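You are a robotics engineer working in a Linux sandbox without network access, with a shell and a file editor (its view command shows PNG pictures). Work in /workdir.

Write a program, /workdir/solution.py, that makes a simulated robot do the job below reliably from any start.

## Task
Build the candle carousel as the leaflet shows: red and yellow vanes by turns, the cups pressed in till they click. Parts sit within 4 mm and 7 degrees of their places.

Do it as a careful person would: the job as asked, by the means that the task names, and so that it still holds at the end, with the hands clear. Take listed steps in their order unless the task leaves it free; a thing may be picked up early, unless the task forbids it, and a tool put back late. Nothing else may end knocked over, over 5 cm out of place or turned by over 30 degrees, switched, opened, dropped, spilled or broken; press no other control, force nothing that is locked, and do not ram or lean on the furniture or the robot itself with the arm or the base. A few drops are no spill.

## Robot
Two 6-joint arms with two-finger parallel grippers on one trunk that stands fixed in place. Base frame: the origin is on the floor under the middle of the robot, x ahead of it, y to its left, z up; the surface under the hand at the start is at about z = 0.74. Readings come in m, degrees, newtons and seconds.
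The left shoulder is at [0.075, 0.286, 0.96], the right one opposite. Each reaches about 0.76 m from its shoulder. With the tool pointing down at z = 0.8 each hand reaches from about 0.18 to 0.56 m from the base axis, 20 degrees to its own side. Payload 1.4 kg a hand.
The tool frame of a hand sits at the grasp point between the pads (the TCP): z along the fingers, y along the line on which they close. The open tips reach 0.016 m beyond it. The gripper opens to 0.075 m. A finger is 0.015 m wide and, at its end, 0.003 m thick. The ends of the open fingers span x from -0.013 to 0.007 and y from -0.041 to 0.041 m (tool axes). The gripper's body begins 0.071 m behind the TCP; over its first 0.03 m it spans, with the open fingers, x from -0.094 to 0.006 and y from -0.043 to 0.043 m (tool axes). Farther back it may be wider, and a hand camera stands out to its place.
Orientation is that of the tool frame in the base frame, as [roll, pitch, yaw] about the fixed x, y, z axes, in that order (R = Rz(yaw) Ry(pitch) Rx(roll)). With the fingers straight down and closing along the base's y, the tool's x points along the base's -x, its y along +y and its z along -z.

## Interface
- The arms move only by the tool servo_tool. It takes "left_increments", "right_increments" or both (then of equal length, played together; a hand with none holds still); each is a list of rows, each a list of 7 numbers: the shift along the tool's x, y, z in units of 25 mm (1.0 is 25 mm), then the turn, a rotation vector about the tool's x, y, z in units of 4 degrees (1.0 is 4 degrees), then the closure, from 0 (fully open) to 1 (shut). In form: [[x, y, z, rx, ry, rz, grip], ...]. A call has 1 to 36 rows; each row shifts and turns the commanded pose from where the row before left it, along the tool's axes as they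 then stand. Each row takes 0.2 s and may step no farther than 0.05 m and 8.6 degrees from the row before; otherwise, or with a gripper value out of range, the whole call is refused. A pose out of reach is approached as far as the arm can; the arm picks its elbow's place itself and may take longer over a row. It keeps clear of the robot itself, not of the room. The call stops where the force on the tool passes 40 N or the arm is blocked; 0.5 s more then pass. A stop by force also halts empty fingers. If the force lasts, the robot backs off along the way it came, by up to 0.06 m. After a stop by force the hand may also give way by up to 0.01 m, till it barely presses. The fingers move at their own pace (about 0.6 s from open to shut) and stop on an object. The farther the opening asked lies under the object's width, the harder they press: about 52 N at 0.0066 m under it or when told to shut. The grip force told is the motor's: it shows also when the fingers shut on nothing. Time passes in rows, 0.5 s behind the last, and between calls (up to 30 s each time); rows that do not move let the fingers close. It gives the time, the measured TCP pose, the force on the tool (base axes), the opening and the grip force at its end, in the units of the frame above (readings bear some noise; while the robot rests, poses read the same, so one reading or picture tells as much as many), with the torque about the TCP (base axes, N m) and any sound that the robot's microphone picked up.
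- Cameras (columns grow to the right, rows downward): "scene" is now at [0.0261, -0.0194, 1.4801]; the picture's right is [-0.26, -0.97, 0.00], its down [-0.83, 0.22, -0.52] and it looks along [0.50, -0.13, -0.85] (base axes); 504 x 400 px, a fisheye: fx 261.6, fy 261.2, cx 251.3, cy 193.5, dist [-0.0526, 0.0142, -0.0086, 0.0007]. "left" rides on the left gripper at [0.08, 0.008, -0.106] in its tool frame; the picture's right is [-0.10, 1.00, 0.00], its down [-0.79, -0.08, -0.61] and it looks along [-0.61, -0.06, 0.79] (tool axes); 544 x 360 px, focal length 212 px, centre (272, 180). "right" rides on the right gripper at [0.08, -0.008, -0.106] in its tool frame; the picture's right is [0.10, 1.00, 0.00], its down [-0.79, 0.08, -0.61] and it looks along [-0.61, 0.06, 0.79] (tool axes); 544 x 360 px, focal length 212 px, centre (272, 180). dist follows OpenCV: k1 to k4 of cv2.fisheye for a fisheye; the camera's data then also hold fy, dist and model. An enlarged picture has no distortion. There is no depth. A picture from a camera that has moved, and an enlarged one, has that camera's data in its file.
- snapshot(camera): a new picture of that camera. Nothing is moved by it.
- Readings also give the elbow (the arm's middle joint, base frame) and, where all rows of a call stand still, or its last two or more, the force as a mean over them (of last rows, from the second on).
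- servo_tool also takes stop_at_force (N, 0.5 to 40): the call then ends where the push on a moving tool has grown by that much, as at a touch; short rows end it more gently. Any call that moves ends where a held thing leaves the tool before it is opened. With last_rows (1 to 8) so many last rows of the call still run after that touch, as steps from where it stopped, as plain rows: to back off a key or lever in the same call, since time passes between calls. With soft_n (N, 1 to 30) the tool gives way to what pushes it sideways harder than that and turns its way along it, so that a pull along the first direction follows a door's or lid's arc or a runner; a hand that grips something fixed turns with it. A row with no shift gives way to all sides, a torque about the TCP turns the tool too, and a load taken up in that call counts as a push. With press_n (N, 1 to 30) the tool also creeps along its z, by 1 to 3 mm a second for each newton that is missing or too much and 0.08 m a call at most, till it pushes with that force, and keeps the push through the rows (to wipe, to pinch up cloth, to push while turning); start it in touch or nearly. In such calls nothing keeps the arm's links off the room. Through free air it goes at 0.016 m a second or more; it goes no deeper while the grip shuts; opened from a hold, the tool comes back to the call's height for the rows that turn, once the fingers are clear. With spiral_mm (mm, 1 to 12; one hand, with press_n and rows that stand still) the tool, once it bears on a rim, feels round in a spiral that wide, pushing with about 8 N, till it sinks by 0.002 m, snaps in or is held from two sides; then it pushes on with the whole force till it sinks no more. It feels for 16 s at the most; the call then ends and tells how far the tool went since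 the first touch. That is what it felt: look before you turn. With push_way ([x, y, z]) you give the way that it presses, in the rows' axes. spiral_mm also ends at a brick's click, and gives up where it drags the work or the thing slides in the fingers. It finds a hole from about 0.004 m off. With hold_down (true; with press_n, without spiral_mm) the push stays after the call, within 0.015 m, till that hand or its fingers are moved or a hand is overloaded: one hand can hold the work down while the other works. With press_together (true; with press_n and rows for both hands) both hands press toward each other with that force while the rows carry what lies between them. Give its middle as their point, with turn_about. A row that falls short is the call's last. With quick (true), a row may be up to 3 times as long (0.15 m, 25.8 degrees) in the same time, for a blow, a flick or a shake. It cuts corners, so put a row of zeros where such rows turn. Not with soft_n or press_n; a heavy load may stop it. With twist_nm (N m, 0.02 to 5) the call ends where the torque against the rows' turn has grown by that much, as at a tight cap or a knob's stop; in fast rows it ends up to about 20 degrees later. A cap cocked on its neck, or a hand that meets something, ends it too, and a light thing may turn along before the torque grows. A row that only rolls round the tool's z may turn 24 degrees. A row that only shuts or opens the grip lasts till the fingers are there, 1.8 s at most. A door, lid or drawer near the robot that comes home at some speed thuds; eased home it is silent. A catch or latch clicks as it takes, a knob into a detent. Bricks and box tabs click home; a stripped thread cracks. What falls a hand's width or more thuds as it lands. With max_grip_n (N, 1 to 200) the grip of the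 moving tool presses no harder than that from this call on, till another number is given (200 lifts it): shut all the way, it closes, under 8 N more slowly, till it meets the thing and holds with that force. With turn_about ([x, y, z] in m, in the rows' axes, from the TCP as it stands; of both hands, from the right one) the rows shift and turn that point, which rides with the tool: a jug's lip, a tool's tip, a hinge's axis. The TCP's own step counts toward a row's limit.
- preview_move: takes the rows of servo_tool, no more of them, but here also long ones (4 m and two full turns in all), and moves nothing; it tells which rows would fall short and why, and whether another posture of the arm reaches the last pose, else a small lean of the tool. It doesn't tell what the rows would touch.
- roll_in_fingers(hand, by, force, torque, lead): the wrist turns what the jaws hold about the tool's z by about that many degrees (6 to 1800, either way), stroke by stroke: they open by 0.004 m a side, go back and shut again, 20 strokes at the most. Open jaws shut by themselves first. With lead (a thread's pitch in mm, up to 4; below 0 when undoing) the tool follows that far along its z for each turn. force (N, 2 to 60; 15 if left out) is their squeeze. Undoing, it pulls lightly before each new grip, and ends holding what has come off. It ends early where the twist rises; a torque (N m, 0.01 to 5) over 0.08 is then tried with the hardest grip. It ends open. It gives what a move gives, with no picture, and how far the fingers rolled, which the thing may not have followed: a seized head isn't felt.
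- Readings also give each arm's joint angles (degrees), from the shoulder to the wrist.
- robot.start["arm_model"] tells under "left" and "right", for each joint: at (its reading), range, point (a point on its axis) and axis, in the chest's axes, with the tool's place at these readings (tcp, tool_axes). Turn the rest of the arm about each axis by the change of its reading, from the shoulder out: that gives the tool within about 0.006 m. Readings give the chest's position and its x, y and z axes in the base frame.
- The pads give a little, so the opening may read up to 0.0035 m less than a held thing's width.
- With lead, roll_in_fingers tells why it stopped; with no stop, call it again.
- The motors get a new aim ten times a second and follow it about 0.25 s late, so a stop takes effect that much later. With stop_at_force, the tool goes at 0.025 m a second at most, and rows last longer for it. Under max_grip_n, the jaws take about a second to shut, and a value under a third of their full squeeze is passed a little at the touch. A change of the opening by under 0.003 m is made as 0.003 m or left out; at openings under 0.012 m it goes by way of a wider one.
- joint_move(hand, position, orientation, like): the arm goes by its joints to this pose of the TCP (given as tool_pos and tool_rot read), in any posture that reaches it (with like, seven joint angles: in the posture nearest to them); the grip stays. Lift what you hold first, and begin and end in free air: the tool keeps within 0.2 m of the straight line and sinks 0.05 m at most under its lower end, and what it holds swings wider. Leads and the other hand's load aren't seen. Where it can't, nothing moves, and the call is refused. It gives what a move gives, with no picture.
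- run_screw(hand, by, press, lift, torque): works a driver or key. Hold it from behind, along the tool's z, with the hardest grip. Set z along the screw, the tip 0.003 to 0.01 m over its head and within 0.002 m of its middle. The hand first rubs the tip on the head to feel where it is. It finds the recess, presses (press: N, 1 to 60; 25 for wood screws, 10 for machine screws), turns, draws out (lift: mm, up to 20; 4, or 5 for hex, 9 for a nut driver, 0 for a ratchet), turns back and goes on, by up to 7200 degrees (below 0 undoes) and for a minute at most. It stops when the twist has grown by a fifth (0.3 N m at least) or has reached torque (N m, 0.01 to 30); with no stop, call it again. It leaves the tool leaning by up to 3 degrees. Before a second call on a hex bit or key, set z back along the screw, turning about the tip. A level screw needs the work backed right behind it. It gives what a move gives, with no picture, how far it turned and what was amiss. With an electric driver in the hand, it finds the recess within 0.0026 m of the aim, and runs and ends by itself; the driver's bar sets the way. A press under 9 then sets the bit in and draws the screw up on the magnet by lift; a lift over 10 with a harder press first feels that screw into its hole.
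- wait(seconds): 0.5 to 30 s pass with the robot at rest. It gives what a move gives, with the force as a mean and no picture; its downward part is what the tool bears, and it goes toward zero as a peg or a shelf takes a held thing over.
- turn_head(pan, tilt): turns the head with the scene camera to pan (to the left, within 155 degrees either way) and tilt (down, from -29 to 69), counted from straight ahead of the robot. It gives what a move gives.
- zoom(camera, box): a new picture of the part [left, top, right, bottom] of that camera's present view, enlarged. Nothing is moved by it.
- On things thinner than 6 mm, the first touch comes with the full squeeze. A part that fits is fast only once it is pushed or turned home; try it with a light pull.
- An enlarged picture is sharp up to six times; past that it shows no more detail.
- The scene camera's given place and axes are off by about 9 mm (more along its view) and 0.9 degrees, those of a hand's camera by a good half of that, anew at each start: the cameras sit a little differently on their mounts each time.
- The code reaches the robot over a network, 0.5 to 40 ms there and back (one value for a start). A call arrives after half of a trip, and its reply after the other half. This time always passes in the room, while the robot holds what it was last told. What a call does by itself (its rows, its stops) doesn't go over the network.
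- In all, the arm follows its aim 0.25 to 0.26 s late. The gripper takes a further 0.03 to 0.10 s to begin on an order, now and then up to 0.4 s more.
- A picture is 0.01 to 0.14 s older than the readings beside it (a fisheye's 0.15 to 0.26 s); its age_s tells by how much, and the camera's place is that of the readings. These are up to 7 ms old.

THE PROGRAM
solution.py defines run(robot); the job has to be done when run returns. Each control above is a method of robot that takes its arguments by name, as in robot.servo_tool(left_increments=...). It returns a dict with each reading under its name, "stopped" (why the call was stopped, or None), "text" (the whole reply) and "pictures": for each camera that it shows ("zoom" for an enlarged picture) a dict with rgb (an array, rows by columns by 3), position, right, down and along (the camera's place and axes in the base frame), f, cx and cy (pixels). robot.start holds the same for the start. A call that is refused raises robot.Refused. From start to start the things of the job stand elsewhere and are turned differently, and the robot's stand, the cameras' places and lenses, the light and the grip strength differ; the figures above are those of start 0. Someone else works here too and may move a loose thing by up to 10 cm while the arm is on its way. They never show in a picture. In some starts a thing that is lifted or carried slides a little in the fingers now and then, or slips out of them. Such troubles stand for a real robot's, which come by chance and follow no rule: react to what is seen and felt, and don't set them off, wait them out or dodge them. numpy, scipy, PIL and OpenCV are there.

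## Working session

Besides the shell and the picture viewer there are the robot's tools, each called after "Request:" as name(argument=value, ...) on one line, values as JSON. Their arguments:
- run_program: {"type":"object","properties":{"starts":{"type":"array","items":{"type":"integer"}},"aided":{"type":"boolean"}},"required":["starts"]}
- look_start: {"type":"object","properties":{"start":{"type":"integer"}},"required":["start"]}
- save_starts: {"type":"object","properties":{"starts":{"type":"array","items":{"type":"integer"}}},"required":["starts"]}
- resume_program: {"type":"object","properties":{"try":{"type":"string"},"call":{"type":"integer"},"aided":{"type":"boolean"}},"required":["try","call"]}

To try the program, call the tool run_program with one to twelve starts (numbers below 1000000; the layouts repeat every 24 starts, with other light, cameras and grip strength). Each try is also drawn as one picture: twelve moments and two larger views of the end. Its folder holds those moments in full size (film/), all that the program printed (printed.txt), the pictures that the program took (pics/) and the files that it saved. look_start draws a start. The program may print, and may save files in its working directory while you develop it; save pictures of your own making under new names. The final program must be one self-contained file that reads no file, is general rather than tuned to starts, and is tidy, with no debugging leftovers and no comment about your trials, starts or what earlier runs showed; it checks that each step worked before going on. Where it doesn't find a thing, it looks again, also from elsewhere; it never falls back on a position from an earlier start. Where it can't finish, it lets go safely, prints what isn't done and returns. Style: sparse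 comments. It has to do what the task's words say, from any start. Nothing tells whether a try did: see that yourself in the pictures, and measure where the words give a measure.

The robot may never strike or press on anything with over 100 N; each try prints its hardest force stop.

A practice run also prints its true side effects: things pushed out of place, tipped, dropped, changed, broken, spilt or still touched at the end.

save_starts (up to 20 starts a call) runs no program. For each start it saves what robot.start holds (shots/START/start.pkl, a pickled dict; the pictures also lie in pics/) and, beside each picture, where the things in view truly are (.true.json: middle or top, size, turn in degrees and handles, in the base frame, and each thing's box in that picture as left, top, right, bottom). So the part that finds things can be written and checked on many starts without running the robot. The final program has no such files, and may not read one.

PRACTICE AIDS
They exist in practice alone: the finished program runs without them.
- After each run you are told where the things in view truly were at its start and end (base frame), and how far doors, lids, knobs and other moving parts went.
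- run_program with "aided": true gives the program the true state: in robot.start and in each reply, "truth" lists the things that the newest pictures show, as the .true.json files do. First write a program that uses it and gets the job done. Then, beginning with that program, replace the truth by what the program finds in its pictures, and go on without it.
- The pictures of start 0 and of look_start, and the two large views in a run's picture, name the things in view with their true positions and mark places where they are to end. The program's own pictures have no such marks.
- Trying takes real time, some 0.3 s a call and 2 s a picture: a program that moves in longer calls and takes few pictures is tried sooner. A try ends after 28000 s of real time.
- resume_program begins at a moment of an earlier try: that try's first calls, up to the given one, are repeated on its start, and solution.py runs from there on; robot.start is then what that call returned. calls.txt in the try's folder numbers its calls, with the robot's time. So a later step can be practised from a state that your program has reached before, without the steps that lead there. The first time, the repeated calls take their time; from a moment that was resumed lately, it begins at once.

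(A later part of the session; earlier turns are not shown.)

```bash
cd /workdir; cat src/l_job.py src/f_motion.py
```

```text
# ---------------------------------------------------------------- the job

PATIENCE, AWKWARD = 20, 2.1


class Impasse(Trouble):
    """A trouble that trying again is unlikely to mend."""


def advance(cell, kind):
    """Does the next thing toward fitting a part of that kind."""
    if not cell.named(kind.name, "held") + cell.named(kind.name, "loose"):
        look_around(cell, kind)
    things = cell.named(kind.name, "held") or cell.named(kind.name, "loose")
    if not things:
        raise Impasse(f"no {kind.name} is to be seen")
    route = best_route(cell, things, free_sockets(cell, kind))
    if kind.family == "vane" and (not route.start or route.start.cost > AWKWARD):
        for thing in things:
            stance = thing.state == "loose" and not thing.holder and best_slew(cell, thing)
            if stance:
                note("SLEW", thing.middle(), heading(thing.pose[:, 0]), stance.arm.hand, stance.cost, stance.target[0].degrees, stance.target[1], route.start and route.start.cost)  #D
                with attempt(stance):
                    return slew(cell, stance)
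    if not route.start:
        for arm in cell.arms:
            if arm.load:
                return lay_down(cell, low_stop(cell, arm))
        for thing in things:
            stance = kind.family == "vane" and thing.state == "loose" and thing.middle()[0] > 0.62 and best_fetch(cell, thing)
            if stance:
                note("FETCH", thing.middle(), heading(thing.pose[:, 0]), stance.target[2])  #D
                return fetch(cell, stance)
        raise Impasse(f"there is no way to bring the {kind.name} to its place")
    start, end = route.start, route.end or route.stop  #D
    note("ROUTE", kind.name, route.cost, things[0].state, start.arm.hand, start.cost, inv(start.hold)[:3, 3] / MM, "meet" if route.meeting else "stop" if route.stop else "", end.arm.hand, end.cost, end.crank, "lean", angle(start.tool[:3, 2], -UP), angle(end.tool[:3, 2], -UP))  #D
    if route.end and route.end.crank:
        crank(cell, kind.family, route.end.crank)
    elif things[0].state == "loose":
        with attempt(route.start):
            take(cell, route.start)
    elif route.meeting:
        with attempt(*route.meeting):
            hand_over(cell, *route.meeting)
    elif route.stop:
        with attempt(route.stop):
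            lay_down(cell, route.stop)
    else:
        with attempt(route.end):
            fit(cell, route.end)
        review(cell)


def recover(cell):
    """Backs the hands off, finds out what they still hold, and looks at the table afresh."""
    for arm in sorted(cell.arms, key=lambda arm: arm.load is not None):
        with contextlib.suppress(Trouble):
            if arm.load and not arm.holding():
                cell.forget(arm.load)
                arm.load = None
            if not arm.load and arm.asked < arm.opening - 0.001:
                arm.set_opening(arm.opening + SPARES[1])
            arm.retreat()
        if arm.load:
            try:
                look_at_load(cell, arm)
            except Trouble:
                cell.forget(arm.load)
                arm.load = None
                arm.set_opening(arm.opening + SPARES[1])
    review(cell)


def undone(cell):
    kinds = KINDS.values()
    kinds = [kind for kind in kinds if kind.family not in SKIP]  #D
    return [kind for kind in kinds if len(cell.named(kind.name, "set")) < kind.count]


def empty_hands(cell):
    """Lays down whatever is still held."""
    for arm in cell.arms:
        for _ in range(2):
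            with contextlib.suppress(Trouble):
                arm.retreat()
                if arm.load:
                    lay_down(cell, best_route(cell, [arm.load], []).stop or low_stop(cell, arm))


def persist(step, cell):
    for chances_left in (2, 1, 0):
        try:
            return step(cell)
        except Trouble as trouble:
            note("TROUBLE again", trouble)  #D
            if not chances_left:
                raise


def build(cell):
    """Fits the parts in the leaflet's order; a kind that makes no headway for long is left out."""
    effort = collections.Counter()
    while True:
        tasks = {kind: (kind, len(cell.named(kind.name, "set"))) for kind in KINDS.values()}
        kinds = [t.kind for t in cell.named("", "held")] or [k for k in undone(cell) if effort[tasks[k]] < PATIENCE]
        if not kinds or effort[tasks[kinds[0]]] > PATIENCE:
            return
        task = tasks[kinds[0]]
        effort[task] += 1
        try:
            checkpoint(cell)  #D
            if effort[task] > PATIENCE:
                empty_hands(cell)
            else:
                advance(cell, kinds[0])
        except Trouble as trouble:
            print(trouble)
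            note("TROUBLE", trouble)  #D
            if isinstance(trouble, Impasse):
                effort[task] = min(effort[task] + 4, PATIENCE)
            persist(recover, cell)


def finish(cell):
    empty_hands(cell)
    for arm in cell.arms:
        with contextlib.suppress(Trouble):
            cell.park(arm)


def get_ready(cell):
    review(cell)
    for arm in cell.arms:
        calibrate(cell, arm)


def run(robot):
    cell = Cell(robot)
    try:
        persist(get_ready, cell)
        build(cell)
    except Trouble as trouble:
        print(trouble)
    finish(cell)
    missing = [f"{kind.count - len(cell.named(kind.name, 'set'))} x {kind.name}" for kind in undone(cell)]
    print("Not fitted: " + ", ".join(missing) if missing else "The carousel is built.")


# ---------------------------------------------------------------- moving an arm

class Trouble(Exception):
    """A step didn't work; the message says which."""


def between(A, B, t):
    return nudge(A, gap(B, A) * t)


def leaning(yaw, lean, roll=0.0):
    """The tool pointing down, leant toward `yaw` with its camera beneath, then rolled about the fingers."""
    return turn("z", yaw) @ turn("y", -lean) @ frame(R=np.diag([-1.0, 1, -1])) @ turn("z", roll)


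class Arm:
    SWEEP = np.radians([0.55, 0.55, 0.45, 0.28, 0.2, 0.13])
    SWIVEL_PLAY = 0.14
    FRICTION = np.array([0.34, 0.75, 0.5, 0.45, 0.4, 0.25])
    STIFFNESS = np.radians([80, 80, 80, 10, 10, 10])

    def __init__(self, cell, hand):
        self.cell, self.hand, self.side = cell, hand, 1 if hand == "left" else -1
        start = cell.reply
        self.model = ArmModel(start["arm_model"][hand], frame(start["chest position"], np.array(start["chest axes"]).T))
        self.model.limits[0] = sorted(self.side * np.array([-80, 100]))
        self.model.limits[2, 0] = -68
        self.aim = self.reading = tool_reading(start, hand)
        self.q = self.model.angles(self.reading)
        self.rest = np.array([62.0 * self.side, -12, 0, -20, 0, 0])
        self.opening = self.asked = FULL_OPENING
        self.view = lens_of(start["pictures"][hand])
        self.mount = self.told_mount = inv(self.reading) @ camera_pose(self.view)
        self.gains = np.ones(3)
        self.load = self.hold = self.width = None
        self.sag, self.aim_lost, self.failures = np.zeros(6), False, []

    def read(self, reply):
        self.reading = tool_reading(reply, self.hand)
        self.opening, self.squeeze = reply[self.hand + "_opening"], reply[self.hand + "_grip_force"]
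        self.force = np.array(reply[self.hand + "_contact_force"])
        q = self.model.angles(self.reading)
        if np.isfinite(q).all():
            q[0] = np.clip(self.q[0], q[0] - self.SWIVEL_PLAY, q[0] + self.SWIVEL_PLAY)
            self.q = q
        if self.load:
            self.load.pose = self.pose() @ self.hold

    def pose(self):
        return self.model.true_pose(self.q)

    def camera(self):
        return self.pose() @ self.mount

    def balls(self, q, opening, load=None, flare=0.0):
        """Centres and radii of the balls that fill the arm, and those of a load given as (shape, hold).
        `flare` makes room for the hand to lean by so many radians about the TCP."""
        frames, (hand, radii) = self.model.frames(q), hand_balls(opening, self.hand)
        radii = radii + flare * np.maximum(-hand.reshape(-1, len(radii), 3)[0, :, 2], 0)
        sets = [(frames[i], b[:, :3], b[:, 3]) for i, b in LINK_BALLS.items()] + [(frames[-1], hand, radii)]
        if load:
            skin = apply(load[1], load[0].skin(max(0.006, load[0].radius / 8)))
            sets.append((frames[-1], skin, np.zeros(len(skin))))
        return np.concatenate([carry(T, P) for T, P, _ in sets], -2), np.concatenate([r for _, _, r in sets])

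    def holding(self):
        """Whether the fingers are as far apart as the load is wide; their pads give a little."""
        return self.opening > max(self.width - 0.007, 0.5 * self.width)

    def carried(self):
        return (self.load.shape, self.hold) if self.load else None

    def clearance(self, q, opening, load=None, skip=(), mate=True, flare=0.0):
        centres, radii = self.balls(np.atleast_2d(q), opening, load, flare)
        things = [t for t in self.cell.things if t is not self.load and t not in skip]
        least = clearance(centres, radii, things)
        own = len(LINK_BALLS[1]) + 3
        body = (body_distance(centres[:, own:] - self.model.errors[6:9] * MM) - radii[own:]).min(1)
        least = np.minimum(least, np.where(body < 0, body, FAR))
        if mate:
            other = self.cell.other(self)
            least = np.minimum(least, ball_gaps(centres, radii, *other.balls(other.q, other.opening)) - 0.01)
        return least

    def sweep(self, step):
        return np.linalg.norm(step * self.SWEEP, axis=-1)

    def rows(self, poses, pace):
        rows = []
        for T in poses:
            start, step = self.aim, gap(T, self.aim)
            n = int(max(np.linalg.norm(step[:3]) / pace, np.linalg.norm(step[3:]) / 0.145)) + 1
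            for i in range(n):
                before, self.aim = self.aim, T if i == n - 1 else between(start, T, (i + 1) / n)
                step = inv(before) @ self.aim
                rows.append([*(step[:3, 3] / 0.025), *(np.degrees(log_rot(step[:3, :3])) / 4), 1 - self.asked / FULL_OPENING])
        return np.array(rows).tolist()

    def play(self, joints, pace=0.048, **options):
        """Commands these joint angles in turn; tells why the arm stopped short, if it did."""
        poses = self.model.pose(np.clip(joints, *self.model.limits.T)) if len(joints) else [self.aim]
        rows = self.rows(poses, pace)
        for i in range(0, len(rows), 36):
            reply = self.cell.call("servo_tool", **{self.hand + "_increments": rows[i:i + 36]}, **options)
            if reply["stopped"] or "out of reach" in reply["text"]:
                self.aim, self.aim_lost = self.reading, True
                return reply["stopped"] or "out of reach"
        return None

    def follow(self, legs, force=None):
        """Takes the joints along each leg; the command leads them by their sag and, the way they go, by their friction.
        In touch, `force` is what the load's foot is to push with besides."""
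        senses = [np.clip((leg[-1] - leg[0]) / 0.2, -1, 1) for leg in legs]
        sag = self.sag if force is None else self.sag + self.give(force)
        joints = [leg[1:] + sag + 0.8 * self.FRICTION * sense for leg, sense in zip(legs, senses)]
        taken_up = sag + 0.6 * self.FRICTION * senses[0]
        if (np.abs(taken_up - self.lead()) > self.FRICTION).any():
            joints.insert(0, [self.q + taken_up])
        why = self.play(np.vstack(joints))
        lead, moved = self.lead(), self.q - legs[-1][0]
        if not why and force is None and self.push() < 3.5:
            self.sag += 0.25 * (np.abs(moved) > 0.2) * (lead - 0.8 * self.FRICTION * np.sign(moved) - self.sag)
            self.sag = np.clip(self.sag, lead - self.FRICTION, lead + self.FRICTION)
        return why

    def give(self, force, q=None, point=None):
        """By how many degrees the joints give when a point, unless told the load's foot or the TCP, pushes with that force."""
        if q is None:
            q, point = self.q, (self.load.pose if self.load else self.pose())[:3, 3]
        return force @ self.model.jacobian(q, point)[..., :3, :] / self.STIFFNESS

    def lead(self):
        return np.nan_to_num(self.model.angles(self.aim) - self.q)

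    def push(self):
        return float(np.linalg.norm(self.force))

    def regain_aim(self):
        """After a stop the command is known only roughly; a move by the joints to where the arm is sets it afresh."""
        reply, hand = self.cell.reply, self.hand
        try:
            self.cell.call("joint_move", hand=hand, position=reply[hand + "_tool_pos"], orientation=reply[hand + "_tool_rot"],
                           like=reply[hand + "_joint angles"])
        except self.cell.robot.Refused:
            return
        self.aim, self.sag, self.aim_lost = tool_reading(reply, hand), np.zeros(6), False

    def plan(self, goal, margin, fenced=False, grace=0.0):
        """A clear way to the goal, or None; a fenced one keeps low over the middle of the table.
        Within `grace` of its ends it need be no clearer than they are."""
        opening, load = max(self.opening, self.asked * (not self.load)), self.carried()
        ends = np.array([self.q, goal])
        tools = self.model.true_pose(ends)
        places = tools[:, :3, 3]
        lo = np.minimum(places.min(0) - 0.01, [0.34, -0.48, 0])
        hi = np.maximum(places.max(0) + [0.01, 0.01, 0.06], [0.64, 0.48, 0.92])

        def room(q):
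            P = self.model.true_pose(q)[:, :3, 3]
            outside = np.maximum(lo - P, P - hi).max(1) * fenced
            return np.minimum(self.clearance(q, opening, load), FAR - outside)

        at_ends = room(ends)

        def clear_between(a, b):
            q = np.linspace(a, b, int(self.sweep(b - a) / 0.012) + 2)
            need = (at_ends - 0.002 + 0.12 * np.maximum(self.sweep(q[:, None] - ends) - grace, 0)).min(1)
            return bool((room(q) >= np.minimum(need, margin)).all())

        if clear_between(*ends):
            return ends
        exits = self.model.joints_for(np.vstack([T for d in (0.03, 0.07) for T in (tools @ shift(z=-d), shift(z=d) @ tools)]))
        exits = exits[self.model.room(exits) > 2]
        for count in (30, 120):
            t = np.clip(self.cell.random.uniform(-0.4, 1.4, (8 * count, 1)), 0, 1)
            nodes = ends[0] * (1 - t) + ends[1] * t
            nodes += (self.cell.random.normal(size=nodes.shape) * [14, 16, 16, 22, 20, 20] + [0, -14, 0, 0, 0, 0]) \
                * self.cell.random.uniform(0.2, 1.6, t.shape)
            nodes = nodes[self.model.room(nodes) > 4][:3 * count]
            way = route(*ends, np.vstack([exits, nodes[room(nodes) > margin + 0.005][:count]]), clear_between, self.sweep)
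            if way is not None:
                return way
        return None

    def travel(self, goal, margin=0.022):
        """Goes to the joint angles along a way that is clear."""
        if self.aim_lost and self.clearance(self.q, self.opening, self.carried())[0] > 0.008:
            self.regain_aim()
        for terms in [(margin, True)] * bool(self.load) + [(margin, False), (margin, False, 0.06), (margin / 2, False, 0.06)]:
            way = self.plan(goal, *terms)
            if way is not None:
                break
        else:
            raise Trouble(f"no clear way for the {self.hand} arm")
        legs = []
        for a, b in zip(way, way[1:]):
            T = self.model.pose(np.linspace(a, b, 200))
            shifts = np.linalg.norm(np.diff(T[:, :3, 3], axis=0), axis=1)
            turned = np.linalg.norm(np.diff(T[:, :3, :3], axis=0), axis=(1, 2)) / np.sqrt(2)
            done = np.concatenate([[0], np.cumsum(np.maximum(shifts / 0.042, np.degrees(turned) / 7.6))])
            marks = np.interp(np.linspace(0, done[-1], int(done[-1]) + 2), done, np.linspace(0, 1, 200))
            legs.append(a + np.append(marks, [1.0] * (len(legs) < len(way) - 2))[:, None] * (b - a))
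        why = self.follow(legs)
        if why:
            raise Trouble(f"the {self.hand} arm was stopped on its way ({why})")

    def ease(self):
        """Takes the push off whatever the hand bears on."""
        for _ in range(3):
            if self.push() > 3.5:
                self.play([self.q + self.sag], 0.03)

    def leg(self, T, point, start=None):
        """Joint angles along which a point of the tool goes straight to where it is at the true pose T."""
        now = (self.pose() if start is None else start) @ frame(point)
        left = gap(T @ frame(point), now)
        left[3:] *= np.linalg.norm(left[3:]) > np.radians(0.8)
        n = int(max(np.linalg.norm(left[:3]) / 0.008, np.linalg.norm(left[3:]) / 0.06)) + 3 - (start is not None)
        leg = self.model.joints_for(np.array([nudge(now, left * i / n) for i in range(n + 1)]) @ frame(-point))
        if self.model.room(leg).min() < -1:
            raise Trouble(f"the {self.hand} hand doesn't reach that far")
        return leg + self.q - self.model.joints_for(self.pose())

    def step(self, T, point=np.zeros(3), force=None, limit=8.0):
        why = self.follow([self.leg(T, point)], force)
        if why or self.push() > limit:
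            self.ease()
            raise Trouble(f"the {self.hand} hand was stopped ({why or 'it met something'})")

    def reach(self, T, tolerance, axes=np.eye(3), tries=6, point=np.zeros(3)):
        """Closes in on the true pose T till a point of the tool is within so many mm along the axes."""
        for i in range(tries + 1):
            left = gap(T @ frame(point), self.pose() @ frame(point))
            if (np.abs(left[:3] @ axes) / MM < tolerance).all() and np.linalg.norm(left[3:]) < np.radians(1.2):
                return True
            if i < tries:
                self.step(T, point)
        return False

    def glide(self, T, stride=0.02):
        """Goes straight to the true pose T, setting itself right after each stride."""
        start = self.pose()
        n = int(np.linalg.norm(T[:3, 3] - start[:3, 3]) / stride) + 1
        for i in range(n):
            self.step(between(start, T, (i + 1) / n))

    def retreat(self):
        """Leaves whatever the hand is near, by the clearest of a few short moves."""
        self.ease()
        for _ in range(5):
            now, load = self.pose(), self.carried()
            if self.clearance(self.q, self.opening, load)[0] > 0.012:
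                return
            ways = unit([UP, -now[:3, 2], UP - now[:3, 2], UP - 0.3 * now[:3, 2]])
            q = self.model.joints_for(np.array([[shift(*(way * d)) @ now for way in ways] for d in (0.006, 0.012, 0.024)]))
            able = np.nonzero(self.model.room(q).min(0) > 0)[0]
            if not len(able):
                return
            clear = [self.clearance(q[:, i], self.opening, load).mean() + 0.005 * (i == (load is None)) for i in able]
            self.glide(shift(*(0.024 * ways[able[np.argmax(clear)]])) @ now, 0.013)

    def picture(self, points):
        """An enlarged picture from the hand that holds these points."""
        P, view = apply(inv(self.camera()), points), self.view
        pixels = P[:, :2] / np.maximum(P[:, 2:], 0.02) * view["f"] + [view["cx"], view["cy"]]
        return Picture(self.cell.enlarge(self.hand, view, pixels), self.gains, self.reading @ self.told_mount)

    def screens(self):
        """What this arm hides from a camera."""
        centres, radii = self.balls(self.q, self.opening)
        big = radii > 0.0075
        return [Thing("fingers", fingers(self.opening, True), self.pose()),
                Thing("arm", Balls(centres[big], radii[big]), np.eye(4))]

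    def set_opening(self, opening, **options):
        self.asked = float(np.clip(opening, 0, FULL_OPENING))
        self.play([], **options)


def ball_gaps(centres, radii, others, other_radii):
    near = np.linalg.norm(others - np.clip(others, centres.min((0, 1)), centres.max((0, 1))), axis=1) < other_radii + 0.1
    least = np.full(len(centres), FAR + 0.01)
    if near.any():
        others, other_radii = others[near], other_radii[near]
        i, j = np.nonzero(((centres > others.min(0) - 0.15) & (centres < others.max(0) + 0.15)).all(-1))
        if len(i):
            np.minimum.at(least, i, (cdist(centres[i, j], others) - other_radii).min(1) - radii[j])
    return least
```

```bash
cd /workdir; cat src/j_grips.py
```

```text
# ---------------------------------------------------------------- ways to hold a part

BACK, HOVER = 0.055, 0.02
SPARES = (0.016, 0.009)
CRANK_COST, HANDOVER_COST, STOP_COST = 0.35, 0.7, 0.5
TIP = np.array([0, 0, 0.01])
# Where the fingertips push the carousel round: mm from its axis, mm over the part's foot, degrees behind the part.
LEVERS = {"vane": [(73, 15, 30), (93, 15, 28)], "pumpkin": [(48, 30, 48)]}
# Ways to turn a lying vane: the point that is pushed and the one it turns about, heights of the fingertips in mm,
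# the sense (1 where the fingers come against an overhang, not up a slope) and a cost.
SLEWS = [((8, 0, 20), (80, 0, 27), (10, 14, 18), 1, 0.0), ((85, 0, 27), (3, 0, 8), (10, 14), 1, 0.3),
         ((6, 0, 20), (80, 0, 27), (9, 12.5), -1, 0.6)]


def pinch(point, closing, pointing, depth):
    """The part's pose in the tool frame when the pads meet it at the point, `depth` mm beyond the TCP."""
    R = np.array([cross(closing, pointing), closing, pointing]).T
    return inv(frame((np.array(point) - depth * np.array(pointing)) * MM, R))


def fan(first, second, degrees):
    return [np.cos(a) * np.array(first) + np.sin(a) * np.array(second) for a in np.radians(degrees)]


def round_pinches(spots, leans=range(0, 181, 10), rolls=(0, 180), depths=(2, 9)):
    return [(pinch((0, 0, z), closing, way, depth), 2 * r, cost + 0.02 * depth + 1.2 * abs(closing[2]))
            for z, r, cost in spots for way in fan(-UP, (1, 0, 0), leans)
            for closing in fan((0, 1, 0), cross(way, (0, 1, 0)), rolls) for depth in depths]


def vane_pinches():
    x, y, z = LEAF[:3, :3].T
    on_leaf, circuit = (lambda *p: apply(LEAF, np.array(p) * MM) / MM), range(0, 360, 10)
    across, in_stem = (0, 1, 0), fan((1, 0, 0), UP, circuit)
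    spots = [((4, 0, 24), across, in_stem, 4.8, (6, 11), 0.0), ((14, 0, 24), across, in_stem, 4.8, (6, 11), 0.0),
             ((8, 0, 27), across, in_stem, 4.8, (11,), 0.3),
             ((15, 0, 22.5), UP, fan((1, 0, 0), across, circuit), 16.7, (11, 12.5), 0.5),
             (on_leaf(28, 0, 0), z, fan(x, y, circuit), 1.5, (3, 10), 0.0),
             (on_leaf(46, 0, 0), z, fan(x, y, circuit), 1.5, (3, 10), 0.1),
             (on_leaf(64, 0, 0), z, fan(x, y, circuit), 1.5, (3,), 0.3)]
    return [(pinch(point, side * np.array(closing), way, depth), width, cost + 0.02 * depth)
            for point, closing, ways, width, depths, cost in spots for way in ways for side in (1, -1) for depth in depths]


def touches_pads_alone(shape, hold, width):
    P, (balls, radii) = apply(hold, shape.skin(0.0025)), hand_balls(0.0, "left")
    palm = slice(2 * len(FINGER_BALLS), None)
    ajar = fingers(min(width + SPARES[1], FULL_OPENING), True)
    return (fingers(width, True).distance(P).min() > -0.2 * MM
            and (shape.distance(apply(inv(hold), balls[palm])) - radii[palm]).min() > 0.012
            and ajar.distance(P + np.array([0, 0.008, 0.016, 0.03])[:, None, None] * UP).min() > 0.0025)


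def spins_of(kind):
    """The turns about a part's axis that make no difference to a grip."""
    return turns(2, np.arange(0, 360, 360 if kind.family == "vane" else 10))


class Grips:
    """Ways to hold a kind of part; in the fingers it may turn out to lie askew by `flare` radians."""

    def __init__(self, kind, pinches, flare=0.05):
        self.holds, self.widths, self.costs = (np.array(x) for x in zip(*pinches))
        self.spins, self.flare = spins_of(kind), flare


@functools.lru_cache(None)
def grips_of(kind, far):
    """With `far`, also the less sure grips that reach a little farther."""
    spots = {"turntable": [(50, 10.4, 0), (72, 10.4, 0), (120, 10.2, 0.4)], "pumpkin": [(27, 16.3, 0)],
             "cup": [(28, 12, 0), (13.6, 19, 0.6)], "candle": [(62, 8, 0), (42, 8, 0.1), (20, 8, 0.3)],
             "hub": [(28, 10.9, 0), (11, 29, 0.2)]}.get(kind.name)
    pinches = round_pinches(spots) if spots else vane_pinches()
    if far and spots:
        pinches += round_pinches(spots, range(5, 180, 10), depths=(11,))
    if far and kind.name == "pumpkin":
        pinches += round_pinches([(27.5, 16.3, 0)], range(55, 71, 5), (-45, -30, 30, 45, 135, 150, 210, 225), (6, 10))
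    return Grips(kind, [(hold, width * MM, cost) for hold, width, cost in pinches if touches_pads_alone(kind.shape, hold, width * MM)])


class Stance:
    """An arm's tool pose with a part held as `hold`; `opening` is how wide the fingers go to take it or let go,
    and `crank` how far the carousel has to be turned first."""

    def __init__(self, cost, arm, tool, hold, width, opening, grip=None, target=None):
        self.cost, self.arm, self.tool, self.hold, self.width, self.opening = cost, arm, tool, hold, width, opening
        self.grip, self.target, self.crank = grip, target, 0


def like_failures(arm, tools):
    """How many of the poses at which this arm had trouble each tool pose resembles."""
    return sum((np.linalg.norm(tools[:, :3, 3] - T[:3, 3], axis=1) < 0.02)
               & (np.linalg.norm(tools[:, :3, :3] - T[:3, :3], axis=(1, 2)) < 0.45) for T in arm.failures)


def stance_costs(arm, tools, widths, rise, skip, flare, spares=SPARES):
    """What it costs to come to each tool pose along the fingers, and to go up from it by `rise`; and the opening."""
    ways = np.stack([tools, tools @ shift(z=-0.4 * BACK), tools @ shift(z=-BACK), tools, shift(z=0.5 * rise) @ tools,
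                     shift(z=rise) @ tools, shift(z=-0.004) @ tools])
    q = arm.model.joints_for(ways)
    room = arm.model.room(q).min(0)
    costs, openings = np.full(len(tools), np.inf), np.zeros(len(tools))
    for n, spare in enumerate(spares):
        live = np.nonzero((room > 3) & (costs > 0.9))[0]
        wide, clear = np.minimum(widths + spare, FULL_OPENING), np.full(len(tools), FAR)
        for k in range(6):
            if len(live):
                found = arm.clearance(q[k, live], (wide if k < 3 else widths)[live], None, skip[k > 2], False, flare)
                clear[live] = np.minimum(clear[live], found)
                live = live[found > 0.5 * MM]
        cost = 0.004 / (clear[live] + 2 * MM) + 5 / room[live] + 0.4 * n
        better = live[cost < costs[live]]
        costs[live], openings[better] = np.minimum(costs[live], cost), wide[better]
    return costs + 0.5 * like_failures(arm, tools), openings


def best_per_grip(arm, tools, grips, judge, most=900):
    """Of the tool poses given for each grip, the cheapest: (grip, which pose, cost, opening)."""
    room = arm.model.room(arm.model.joints_for(tools))
    rank = np.argsort(np.argsort(-room, axis=1), axis=1)
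    i, j = np.nonzero(room > 3)
    order = np.argsort(rank[i, j] % 3 * 100 + rank[i, j], kind="stable")[:most]
    i, j = i[order], j[order]
    if not len(i):
        return []
    costs, openings = judge(tools[i, j], grips.widths[i], j)
    found = {i[k]: (i[k], j[k], costs[k] + grips.costs[i[k]], openings[k]) for k in np.argsort(-costs) if np.isfinite(costs[k])}
    return sorted(found.values(), key=lambda f: f[2])


ASKEW = np.array([shift(z=0.008) @ turn((np.cos(a), 0, np.sin(a)), degrees) @ shift(z=-0.008)
                  for degrees in (11, 22) for a in np.arange(8) * np.pi / 4])


def takes(arm, thing, grips):
    """Stances that take the thing; a vane that lies loose may be met askew, since the fingers turn it square."""
    rise = 0.03
    square = thing.pose @ grips.spins @ np.linalg.inv(grips.holds)[:, None]
    found = [Stance(cost, arm, square[i, j], inv(square[i, j]) @ thing.pose, grips.widths[i], opening, i, thing)
             for i, j, cost, opening in best_per_grip(
                 arm, square, grips, lambda tools, widths, _: stance_costs(arm, tools, widths, rise, [[thing]] * 2, 0.015))]
    if thing.kind.family == "vane" and not thing.holder and not any(s.cost < 1.2 for s in found):
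        def judge(tools, widths, j):
            costs, openings = stance_costs(arm, tools, widths, rise, [[], [thing]], 0.015, (0.02, 0.028, 0.014))
            return costs + 0.4 * (1 + j // 8), openings

        found += [Stance(cost, arm, square[i, 0] @ ASKEW[j], grips.holds[i], grips.widths[i], opening, i, thing)
                  for i, j, cost, opening in best_per_grip(arm, square @ ASKEW, grips, judge, 2000)]
    return found


def puts(arm, thing, grips, sockets):
    """Stances that fit the thing into one of the sockets; best where the arm has reach to spare, where its camera sees
    both peg and hole, and where it is stiff enough to press a cup in."""
    seats = np.array([s.pose() @ spin for s in sockets for spin in grips.spins])
    tools = seats @ np.linalg.inv(grips.holds)[:, None]

    def judge(tried, widths, j):
        costs, openings = stance_costs(arm, tried, widths, sockets[0].depth + HOVER, [[thing]] * 2, grips.flare)
        costs = costs + np.clip(1 - arm.model.room(arm.model.joints_for(shift(0.012, 0, -0.004) @ tried)) / 8, 0, 1.5)
        rise = np.degrees(np.arcsin(unit((tried @ arm.mount)[:, :3, 3] - seats[j, :3, 3] - sockets[0].depth * UP)[:, 2]))
        if thing.name == "cup":
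            bent = np.linalg.norm(arm.give(-20 * UP, arm.model.joints_for(tried), seats[j, :3, 3]), axis=-1)
            costs = costs + 0.1 * np.maximum(bent - 11, 0)
        return costs + 0.012 * np.maximum(np.abs(rise - 22) - 12, 0), openings

    return [Stance(cost, arm, tools[i, j], grips.holds[i], grips.widths[i], opening, i, sockets[j // len(grips.spins)])
            for i, j, cost, opening in best_per_grip(arm, tools, grips, judge, 1500)]


@functools.lru_cache(None)
def meeting_places(arm):
    """Tool poses in the free room between the arms, at which this one is well within its limits."""
    random = np.random.default_rng(0)
    T = np.tile(np.eye(4), (60000, 1, 1))
    T[:, :3, :3] = Rotation.from_quat(random.normal(size=(len(T), 4))).as_matrix()
    T[:, :3, 3] = random.uniform([0.25, -0.18, 0.86], [0.48, 0.18, 1.14], (len(T), 3))
    T = T[arm.model.room(arm.model.joints_for(T)) > 14]
    return T[arm.model.room(arm.model.joints_for(T @ shift(z=-BACK))) > 6][:5000]


def hands_apart(giver, taker, across, widths):
    """The least gap between the hands while the taker, at `across` in the giver's frame, comes and the giver goes."""
    (mine, my_radii), (its, its_radii) = (hand_balls(np.array([w, w + SPARES[0]]), arm.hand)
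                                          for arm, w in zip((giver, taker), widths))
    least = FAR
    for wide, back in ((0, 0), (1, 0), (1, 0.012), (1, 0.03), (1, BACK)):
        for a, b in ((mine[0], its[wide] - back * UP), (mine[wide] - back * UP, its[0])):
            least = min(least, (cdist(a, apply(across, b)) - my_radii[:, None] - its_radii).min())
            if least < 0.004:
                return least
    return least


def meet(thing, given, taken):
    """The cheapest place to hand the thing over, from the grip of one stance to that of the other: a stance for each."""
    giver, taker, best = given.arm, taken.arm, None
    for spin in spins_of(thing.kind)[::3]:
        across = given.hold @ spin @ inv(taken.hold)
        apart = hands_apart(giver, taker, across, (given.width, taken.width))
        if apart < 0.004:
            continue
        places = meeting_places(giver)
        room = taker.model.room(taker.model.joints_for(places @ across))
        risk = 1.5 * (places[:, 2, 3] - 0.86) + 6 * np.maximum(0.34 - (places @ given.hold)[:, 0, 3], 0)
        risk = risk + like_failures(giver, places)
        picked = np.argsort(40 * risk - room)[:min(20, int((room > 8).sum()))]
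        places, risk = places[picked], risk[picked]
        if not len(places):
            continue
        q = [arm.model.joints_for(np.stack([T, T @ shift(z=-BACK)])) for arm, T in ((giver, places), (taker, places @ across))]
        room = np.minimum(giver.model.room(q[0]), taker.model.room(q[1])).min(0)
        for k in np.nonzero(room > 6)[0]:
            clear = min(giver.clearance(q[0][:, k], given.width, (thing.shape, given.hold), [thing], False).min(),
                        taker.clearance(q[1][:, k], taken.width, None, [thing], False).min())
            cost = 0.003 / apart + 0.004 / max(clear, MM) + 5 / room[k] + 0.5 * risk[k]
            if clear > 0.02 and (best is None or cost < best[0].cost):
                (mine, my_radii), (its, its_radii) = giver.balls(q[0][0, k], given.width), taker.balls(q[1][:, k], taken.width)
                a, b = my_radii > 0.0135, its_radii > 0.0135
                if ball_gaps(its[:, b], its_radii[b], mine[a], my_radii[a]).min() > 0.035:
                    best = [Stance(cost, s.arm, T, inv(T) @ places[k] @ given.hold, s.width, min(s.width + SPARES[0], FULL_OPENING))
                            for s, T in ((given, places[k]), (taken, places[k] @ across))]
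                    break
    return best


class Stroke:
    """A turn of a thing about an upright axis, made by pushing with shut fingertips."""

    def __init__(self, thing, axis, degrees, way=None):
        self.thing, self.axis, self.degrees, self.sense, self.way = thing, axis, degrees, np.sign(degrees), way

    def turn(self, degrees):
        return frame(self.axis) @ turn("z", degrees) @ frame(-self.axis)

    def made(self, cell, degrees):
        return cell.supposing(self.thing, self.turn(degrees) @ self.thing.pose)

    def spot(self, toward, behind, radius, z):
        a = np.radians(heading(toward - self.axis) - self.sense * behind)
        return np.array([self.axis[0] + radius * np.cos(a), self.axis[1] + radius * np.sin(a), z])

    def arc(self, tools, degrees):
        """The tool poses with their tips carried round the axis."""
        tips, tools = (tools @ frame(TIP))[..., :3, 3], tools.copy()
        tools[..., :3, 3] += apply(self.turn(degrees), tips) - tips
        return tools

    def play(self, cell, arm, tool, lever, degrees):
        """By how many degrees the fingers trail the lever once both have gone so far; None if they'd pass it."""
        balls, radii = hand_balls(0.0, arm.hand)
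        tools = np.array([self.arc(tool, degrees + self.sense * a) for a in range(45)])
        with self.made(cell, degrees):
            gaps = (lever.shape.distance(carry(inv(lever.pose) @ tools, balls)) - radii).min(1)
        return self.sense * np.argmax(gaps < 0) if gaps.min() < -MM else None


def best_push(cell, stroke, spots, leans):
    """The stance from which shut fingers best make the stroke, or None; each spot to begin at is given with its lever."""
    degrees, found = stroke.degrees, []
    stations = [(0, BACK), (0, 0.4 * BACK), *((a, 0) for a in np.linspace(0, degrees, 6)), (degrees, 0.4 * BACK), (degrees, BACK)]
    for arm in [arm for arm in cell.arms if spots and not arm.load]:
        facing, (balls, radii) = turn("z", heading(stroke.axis - arm.model.root[:3, 3])), hand_balls(0.0, arm.hand)
        firsts = np.vstack([frame(spot) @ facing @ leans @ frame(-TIP) for _, spot in spots])
        tools = np.array([stroke.arc(firsts, turned) @ shift(z=-back) for turned, back in stations])
        onward = unit(cross(UP, (tools[2:-2] @ frame(TIP))[..., :3, 3] - stroke.axis))
        q = arm.model.joints_for(tools)
        room = np.where((carry(firsts, balls)[..., 2] - radii).min(1) > TABLE_Z + 3 * MM, arm.model.room(q).min(0), 0)
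        costs = 5 / np.maximum(room, 1) + np.abs((onward * firsts[:, :3, 2]).sum(-1)).mean(0) + 0.5 * like_failures(arm, firsts)
        live = np.array([i for i in np.argsort(costs) if room[i] > 5][:2 * len(leans)], int)
        clear = np.full(len(costs), FAR)
        for k, (turned, _) in enumerate(stations):
            if len(live):
                with stroke.made(cell, turned):
                    clear[live] = np.minimum(clear[live], arm.clearance(q[k, live], 0.0, mate=False, flare=0.04))
                live = live[clear[live] > 3 * MM]
        found += [(costs[i] + 0.006 / clear[i], arm, firsts[i], spots[i // len(leans)][0]) for i in live]
    for cost, arm, tool, lever in sorted(found, key=lambda f: f[0])[:20]:
        plays = [stroke.play(cell, arm, tool, lever, turned) for turned in (0, degrees / 2, degrees)]
        if None not in plays:
            return Stance(cost, arm, tool, None, 0.0, 0.0, target=(stroke, plays[-1]))
    return None


@functools.lru_cache(None)
def some_leans(count, steepest, rolls_rarity):
    return np.array([leaning(yaw, lean, 130 * roll ** rolls_rarity)
                     for yaw, lean, roll in np.random.default_rng(0).uniform([-45, 0, -1], [45, steepest, 1], (count, 3))])


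def best_crank(cell, family, degrees):
    """A stance that turns the places for that family of parts by so much, by a vane or a pumpkin; or None."""
    stroke = Stroke(cell.named("turntable", "set")[0], cell.base.pose[:3, 3], degrees)
    return best_push(cell, stroke, [(lever, stroke.spot(lever.pose[:3, 3], behind, radius * MM, lever.pose[2, 3] + height * MM))
                                    for lever in cell.named(family, "set") or cell.named("pumpkin", "set")
                                    for radius, height, behind in LEVERS[lever.kind.family]], some_leans(60, 60, 3))


def best_slew(cell, thing):
    """A stance that turns a vane on the table so that it is easier to take, or None."""
    def awkwardness(stroke, degrees):
        with stroke.made(cell, degrees):
            return min([s.cost for arm in cell.arms for s in takes(arm, thing, grips_of(thing.kind, False))] + [5])

    skin, found, now = apply(thing.pose, thing.shape.skin(0.008)), [], awkwardness(Stroke(thing, UP, 0), 0)
    for way, degrees in itertools.product(SLEWS, (50, 80, 110, 140)):
        (end, pivot), (heights, sense, extra) = apply(thing.pose, np.array(way[:2]) * MM), way[2:]
        stroke = Stroke(thing, pivot, -degrees * sense * np.sign(thing.pose[2, 1]), way)
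        P = np.array([apply(stroke.turn(a), skin) for a in np.linspace(0, stroke.degrees, 12)])
        room = np.min([t.shape.distance(apply(inv(t.pose), P)).min(-1) for t in cell.things if t is not thing], 0)
        if room.min() > min(room[0] - 0.002, 0.01) and P[..., 0].min() > 0.3 and np.abs(P[..., 1]).max() < 0.59:
            spots = [(thing, stroke.spot(end, behind, np.hypot(*(end - pivot)[:2]), TABLE_Z + height * MM))
                     for behind in (14, 22, 30, 38) for height in heights]
            stance = best_push(cell, stroke, spots, some_leans(700, 68, 1))
            after = np.mean([awkwardness(stroke, share * stroke.degrees) for share in (0.8, 1)]) if stance else now
            note("slew?", end, stroke.degrees, stance and stance.cost, now, after)  #D
            after += extra + 0.8 * cell.misses[way]
            if after < now - 0.3:
                found.append((after + 0.3 * stance.cost + degrees / 500, stance))
    return min(found, key=lambda f: f[0])[1] if found else None


def best_fetch(cell, thing):
    """For a vane too far off to take: a stance from which the lower finger sweeps in under the raised edge of its leaf,
    turning that toward the robot; its target is the tool's way there and the pull that brings the vane nearer. Or None."""
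    leaf, pivot, opening = thing.pose @ LEAF, apply(thing.pose, [0.003, 0, 0.008]), 0.026
    raised = unit(leaf[:3, 1] * [1, 1, 0]) * np.sign(leaf[2, 1])
    under = (apply(leaf, [0.045, 0, 0]) + 0.006 * raised) * [1, 1, 0] + (TABLE_Z + 0.003) * UP
    arm = cell.arms[int(under[1] < 0)]
    home = unit((arm.model.root[:3, 3] - under) * [1, 1, 0])
    sense, side = np.sign(cross(raised, under - pivot)[2]), np.sign(cross(home, raised)[2])
    stroke = Stroke(thing, pivot, sense * max((sense * (heading(home) - heading(raised)) + 50) % 360 - 95, 0))
    for length, bearing, lean, aside in itertools.product((0.11, 0.07), (0, 30, -30), (67, 63, 59), (0.045, 0.06)):
        toes = [under + aside * raised] + [apply(stroke.turn(a), under) for a in np.linspace(0, stroke.degrees, 4)]
        hand = leaning(heading(-home), lean, 90 * side) @ shift(0, side * (opening / 2 + 0.0033), -0.016)
        tools = np.array([[frame(toe + short * home) @ hand for short in np.arange(0, 0.04, 0.003)] for toe in toes])
        able = arm.model.room(arm.model.joints_for(tools)) > 4
        if able[:, -1].all() and able[-1, 3]:
            way, pull = tools[np.arange(len(toes)), able.argmax(1)], length * apply(turn("z", bearing), home)
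            q = arm.model.joints_for(np.array([way[0] @ shift(z=-BACK), *way]))
            drawn = arm.model.joints_for(np.array([shift(*(share * pull + 0.012 * UP)) @ way[-1] for share in (0, 0.5, 1)]))
            load = thing.shape, inv(way[-1]) @ stroke.turn(stroke.degrees) @ thing.pose
            if min(*arm.clearance(q[:2], opening, mate=False), *arm.clearance(q[2:], opening, None, [thing], False),
                   *arm.clearance(drawn, opening, load, [thing], False)) > 0.002:
                return Stance(0.0, arm, way[0], None, 0.0, opening, target=(thing, way, pull))
    return None


def ends_of(cell, arm, thing, grips, sockets, cranks):
    """For each grip the cheapest stance that fits the thing, with the carousel as it stands or turned."""
    found = puts(arm, thing, grips, sockets)
    for degrees in cranks:
        with cell.turned(degrees):
            for stance in puts(arm, thing, grips, sockets):
                stance.cost, stance.crank = stance.cost + CRANK_COST * max(cell.strokes - 1, 1) + abs(degrees) / 500, degrees
                found.append(stance)
    return {s.grip: s for s in sorted(found, key=lambda s: -s.cost)}


def free_spots(cell, thing):
    """A few places on the table, apart from each other, with the most room around them."""
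    P = np.array([(x, y, TABLE_Z + 0.015) for x in np.arange(0.34, 0.55, 0.02) for y in np.arange(-0.44, 0.45, 0.02)])
    room = np.min([t.shape.distance(apply(inv(t.pose), P)) for t in cell.things if t is not thing], 0)
    worth, spots = np.minimum(room, thing.shape.radius + 0.05) - 0.06 * np.abs(P[:, 1]), []
    for i in np.argsort(-worth):
        if room[i] > thing.shape.radius + 0.005 and all(np.linalg.norm(P[i] - spot) > 0.14 for spot in spots):
            spots.append(P[i])
    return spots[:4]


def resting_poses(cell, thing):
    poses = []
    for spot, (roll, pitch) in itertools.product(free_spots(cell, thing), thing.kind.rests):
        for yaw in range(0, 360, 360 if roll in (0, 180) else 40):
            pose = frame(spot) @ turn("z", yaw) @ turn("y", pitch) @ turn("x", roll) @ frame(-thing.shape.centre)
            poses.append(lay(cell, thing.shape, pose, spot + UP))
    return poses


def low_stop(cell, arm):
    """A stance with the load and the hand as low over a free spot as they can be."""
    middle = apply(arm.hold, arm.load.shape.centre)
    tools = np.array([frame(spot + height * UP) @ leaning(heading(spot - arm.model.root[:3, 3]), lean, roll) @ frame(-middle)
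                      for height in np.arange(-0.005, 0.2, 0.005) for spot in free_spots(cell, arm.load)
                      for lean in (10, 30, 50) for roll in (0, -45, 45)])
    for tool in tools[arm.model.room(arm.model.joints_for(tools)) > 5] if len(tools) else []:
        if arm.clearance(arm.model.joints_for(tool), arm.width + SPARES[0], arm.carried(), mate=False)[0] > 0.001:
            return Stance(0.0, arm, tool, arm.hold, arm.width, arm.width + SPARES[0])
    raise Trouble(f"there is no room to lay the {arm.load.name} down")


def held_grip(arm):
    return Grips(arm.load.kind, [(arm.hold, arm.width, 0.0)], 0.02)


class Route:
    """From a stance that takes a part to one that fits it, by way of a `meeting` of the hands or a `stop` on the table."""

    def __init__(self, cost=np.inf, start=None, end=None, meeting=None, stop=None):
        self.cost, self.start, self.end, self.meeting, self.stop = cost, start, end, meeting, stop


def by_handover(cell, starts, ends, best):
    if min(s.cost for s in starts) + HANDOVER_COST + 1 > best.cost:
        return best
    pairs = sorted(((s.cost + e.cost + HANDOVER_COST, s, e) for s in starts for e in ends(cell.other(s.arm)).values()),
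                   key=lambda p: p[0])
    if len(pairs) > 21:
        pairs = pairs[:20] + [pairs[i] for i in np.unique(np.geomspace(20, len(pairs) - 1, 250).astype(int))]
    for cost, start, end in pairs:
        if cost + 0.55 < best.cost:
            meeting = meet(start.target, start, end)
            if meeting and cost + meeting[0].cost < best.cost:
                best = Route(cost + meeting[0].cost, start, end, meeting=meeting)
    return best


def by_table(cell, grips, starts, ends, best):
    """Lays the part down where it can be taken better; failing that, anywhere."""
    if min(s.cost for s in starts) + STOP_COST + 2 > best.cost:
        return best
    thing = min(starts, key=lambda s: s.cost).target
    for pose in resting_poses(cell, thing):
        with cell.supposing(thing, pose):
            there = {arm: takes(arm, thing, grips) for arm in cell.arms}
            onward = min([s.cost + ends(arm)[s.grip].cost for arm in cell.arms for s in there[arm] if s.grip in ends(arm)]
                         + [20 + cell.random.random()])
            stops = {(s.arm, s.grip): s for arm in cell.arms
                     for s in reversed(takes(arm, thing, held_grip(arm)) if arm.load is thing else there[arm])}
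        for start in starts:
            stop = stops.get((start.arm, start.grip)) if start.target is thing else None
            if stop and start.cost + stop.cost + STOP_COST + onward < best.cost:
                best = Route(start.cost + stop.cost + STOP_COST + onward, start, stop=stop)
    return best


def best_route(cell, things, sockets):
    """The cheapest way to bring one of the things to a socket."""
    thing, grips, cranks = things[0], grips_of(things[0].kind, False), []
    if sockets and thing.kind.family in LEVERS:
        senses = [sense for sense in (1, -1) if best_crank(cell, thing.kind.family, 30 * sense)]
        most = {1: 360, 2: 260}.get(len(sockets), 160) // max(len(senses), 1)
        cranks = [sense * degrees for sense in senses for degrees in range(20, most + 1, 20)]

    @functools.lru_cache(None)
    def ends(arm, as_held=False):
        return ends_of(cell, arm, thing, held_grip(arm) if as_held else grips, sockets, cranks) if sockets else {}

    starts = [Stance(0.0, arm, arm.pose(), arm.hold, arm.width, None, 0, thing) for arm in cell.arms if arm.load is thing]
    for far in (False, True):
        if not starts:
            grips = grips_of(thing.kind, far)
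            starts = [s for t in things for arm in cell.arms for s in takes(arm, t, grips)]
    best = Route()
    for start in sorted(starts, key=lambda s: s.cost):
        end = start.cost + 0.3 < best.cost and ends(start.arm, start.arm.load is thing).get(start.grip)
        if end and start.cost + end.cost < best.cost:
            best = Route(start.cost + end.cost, start, end)
    return by_table(cell, grips, starts, ends, by_handover(cell, starts, ends, best)) if starts else best
```

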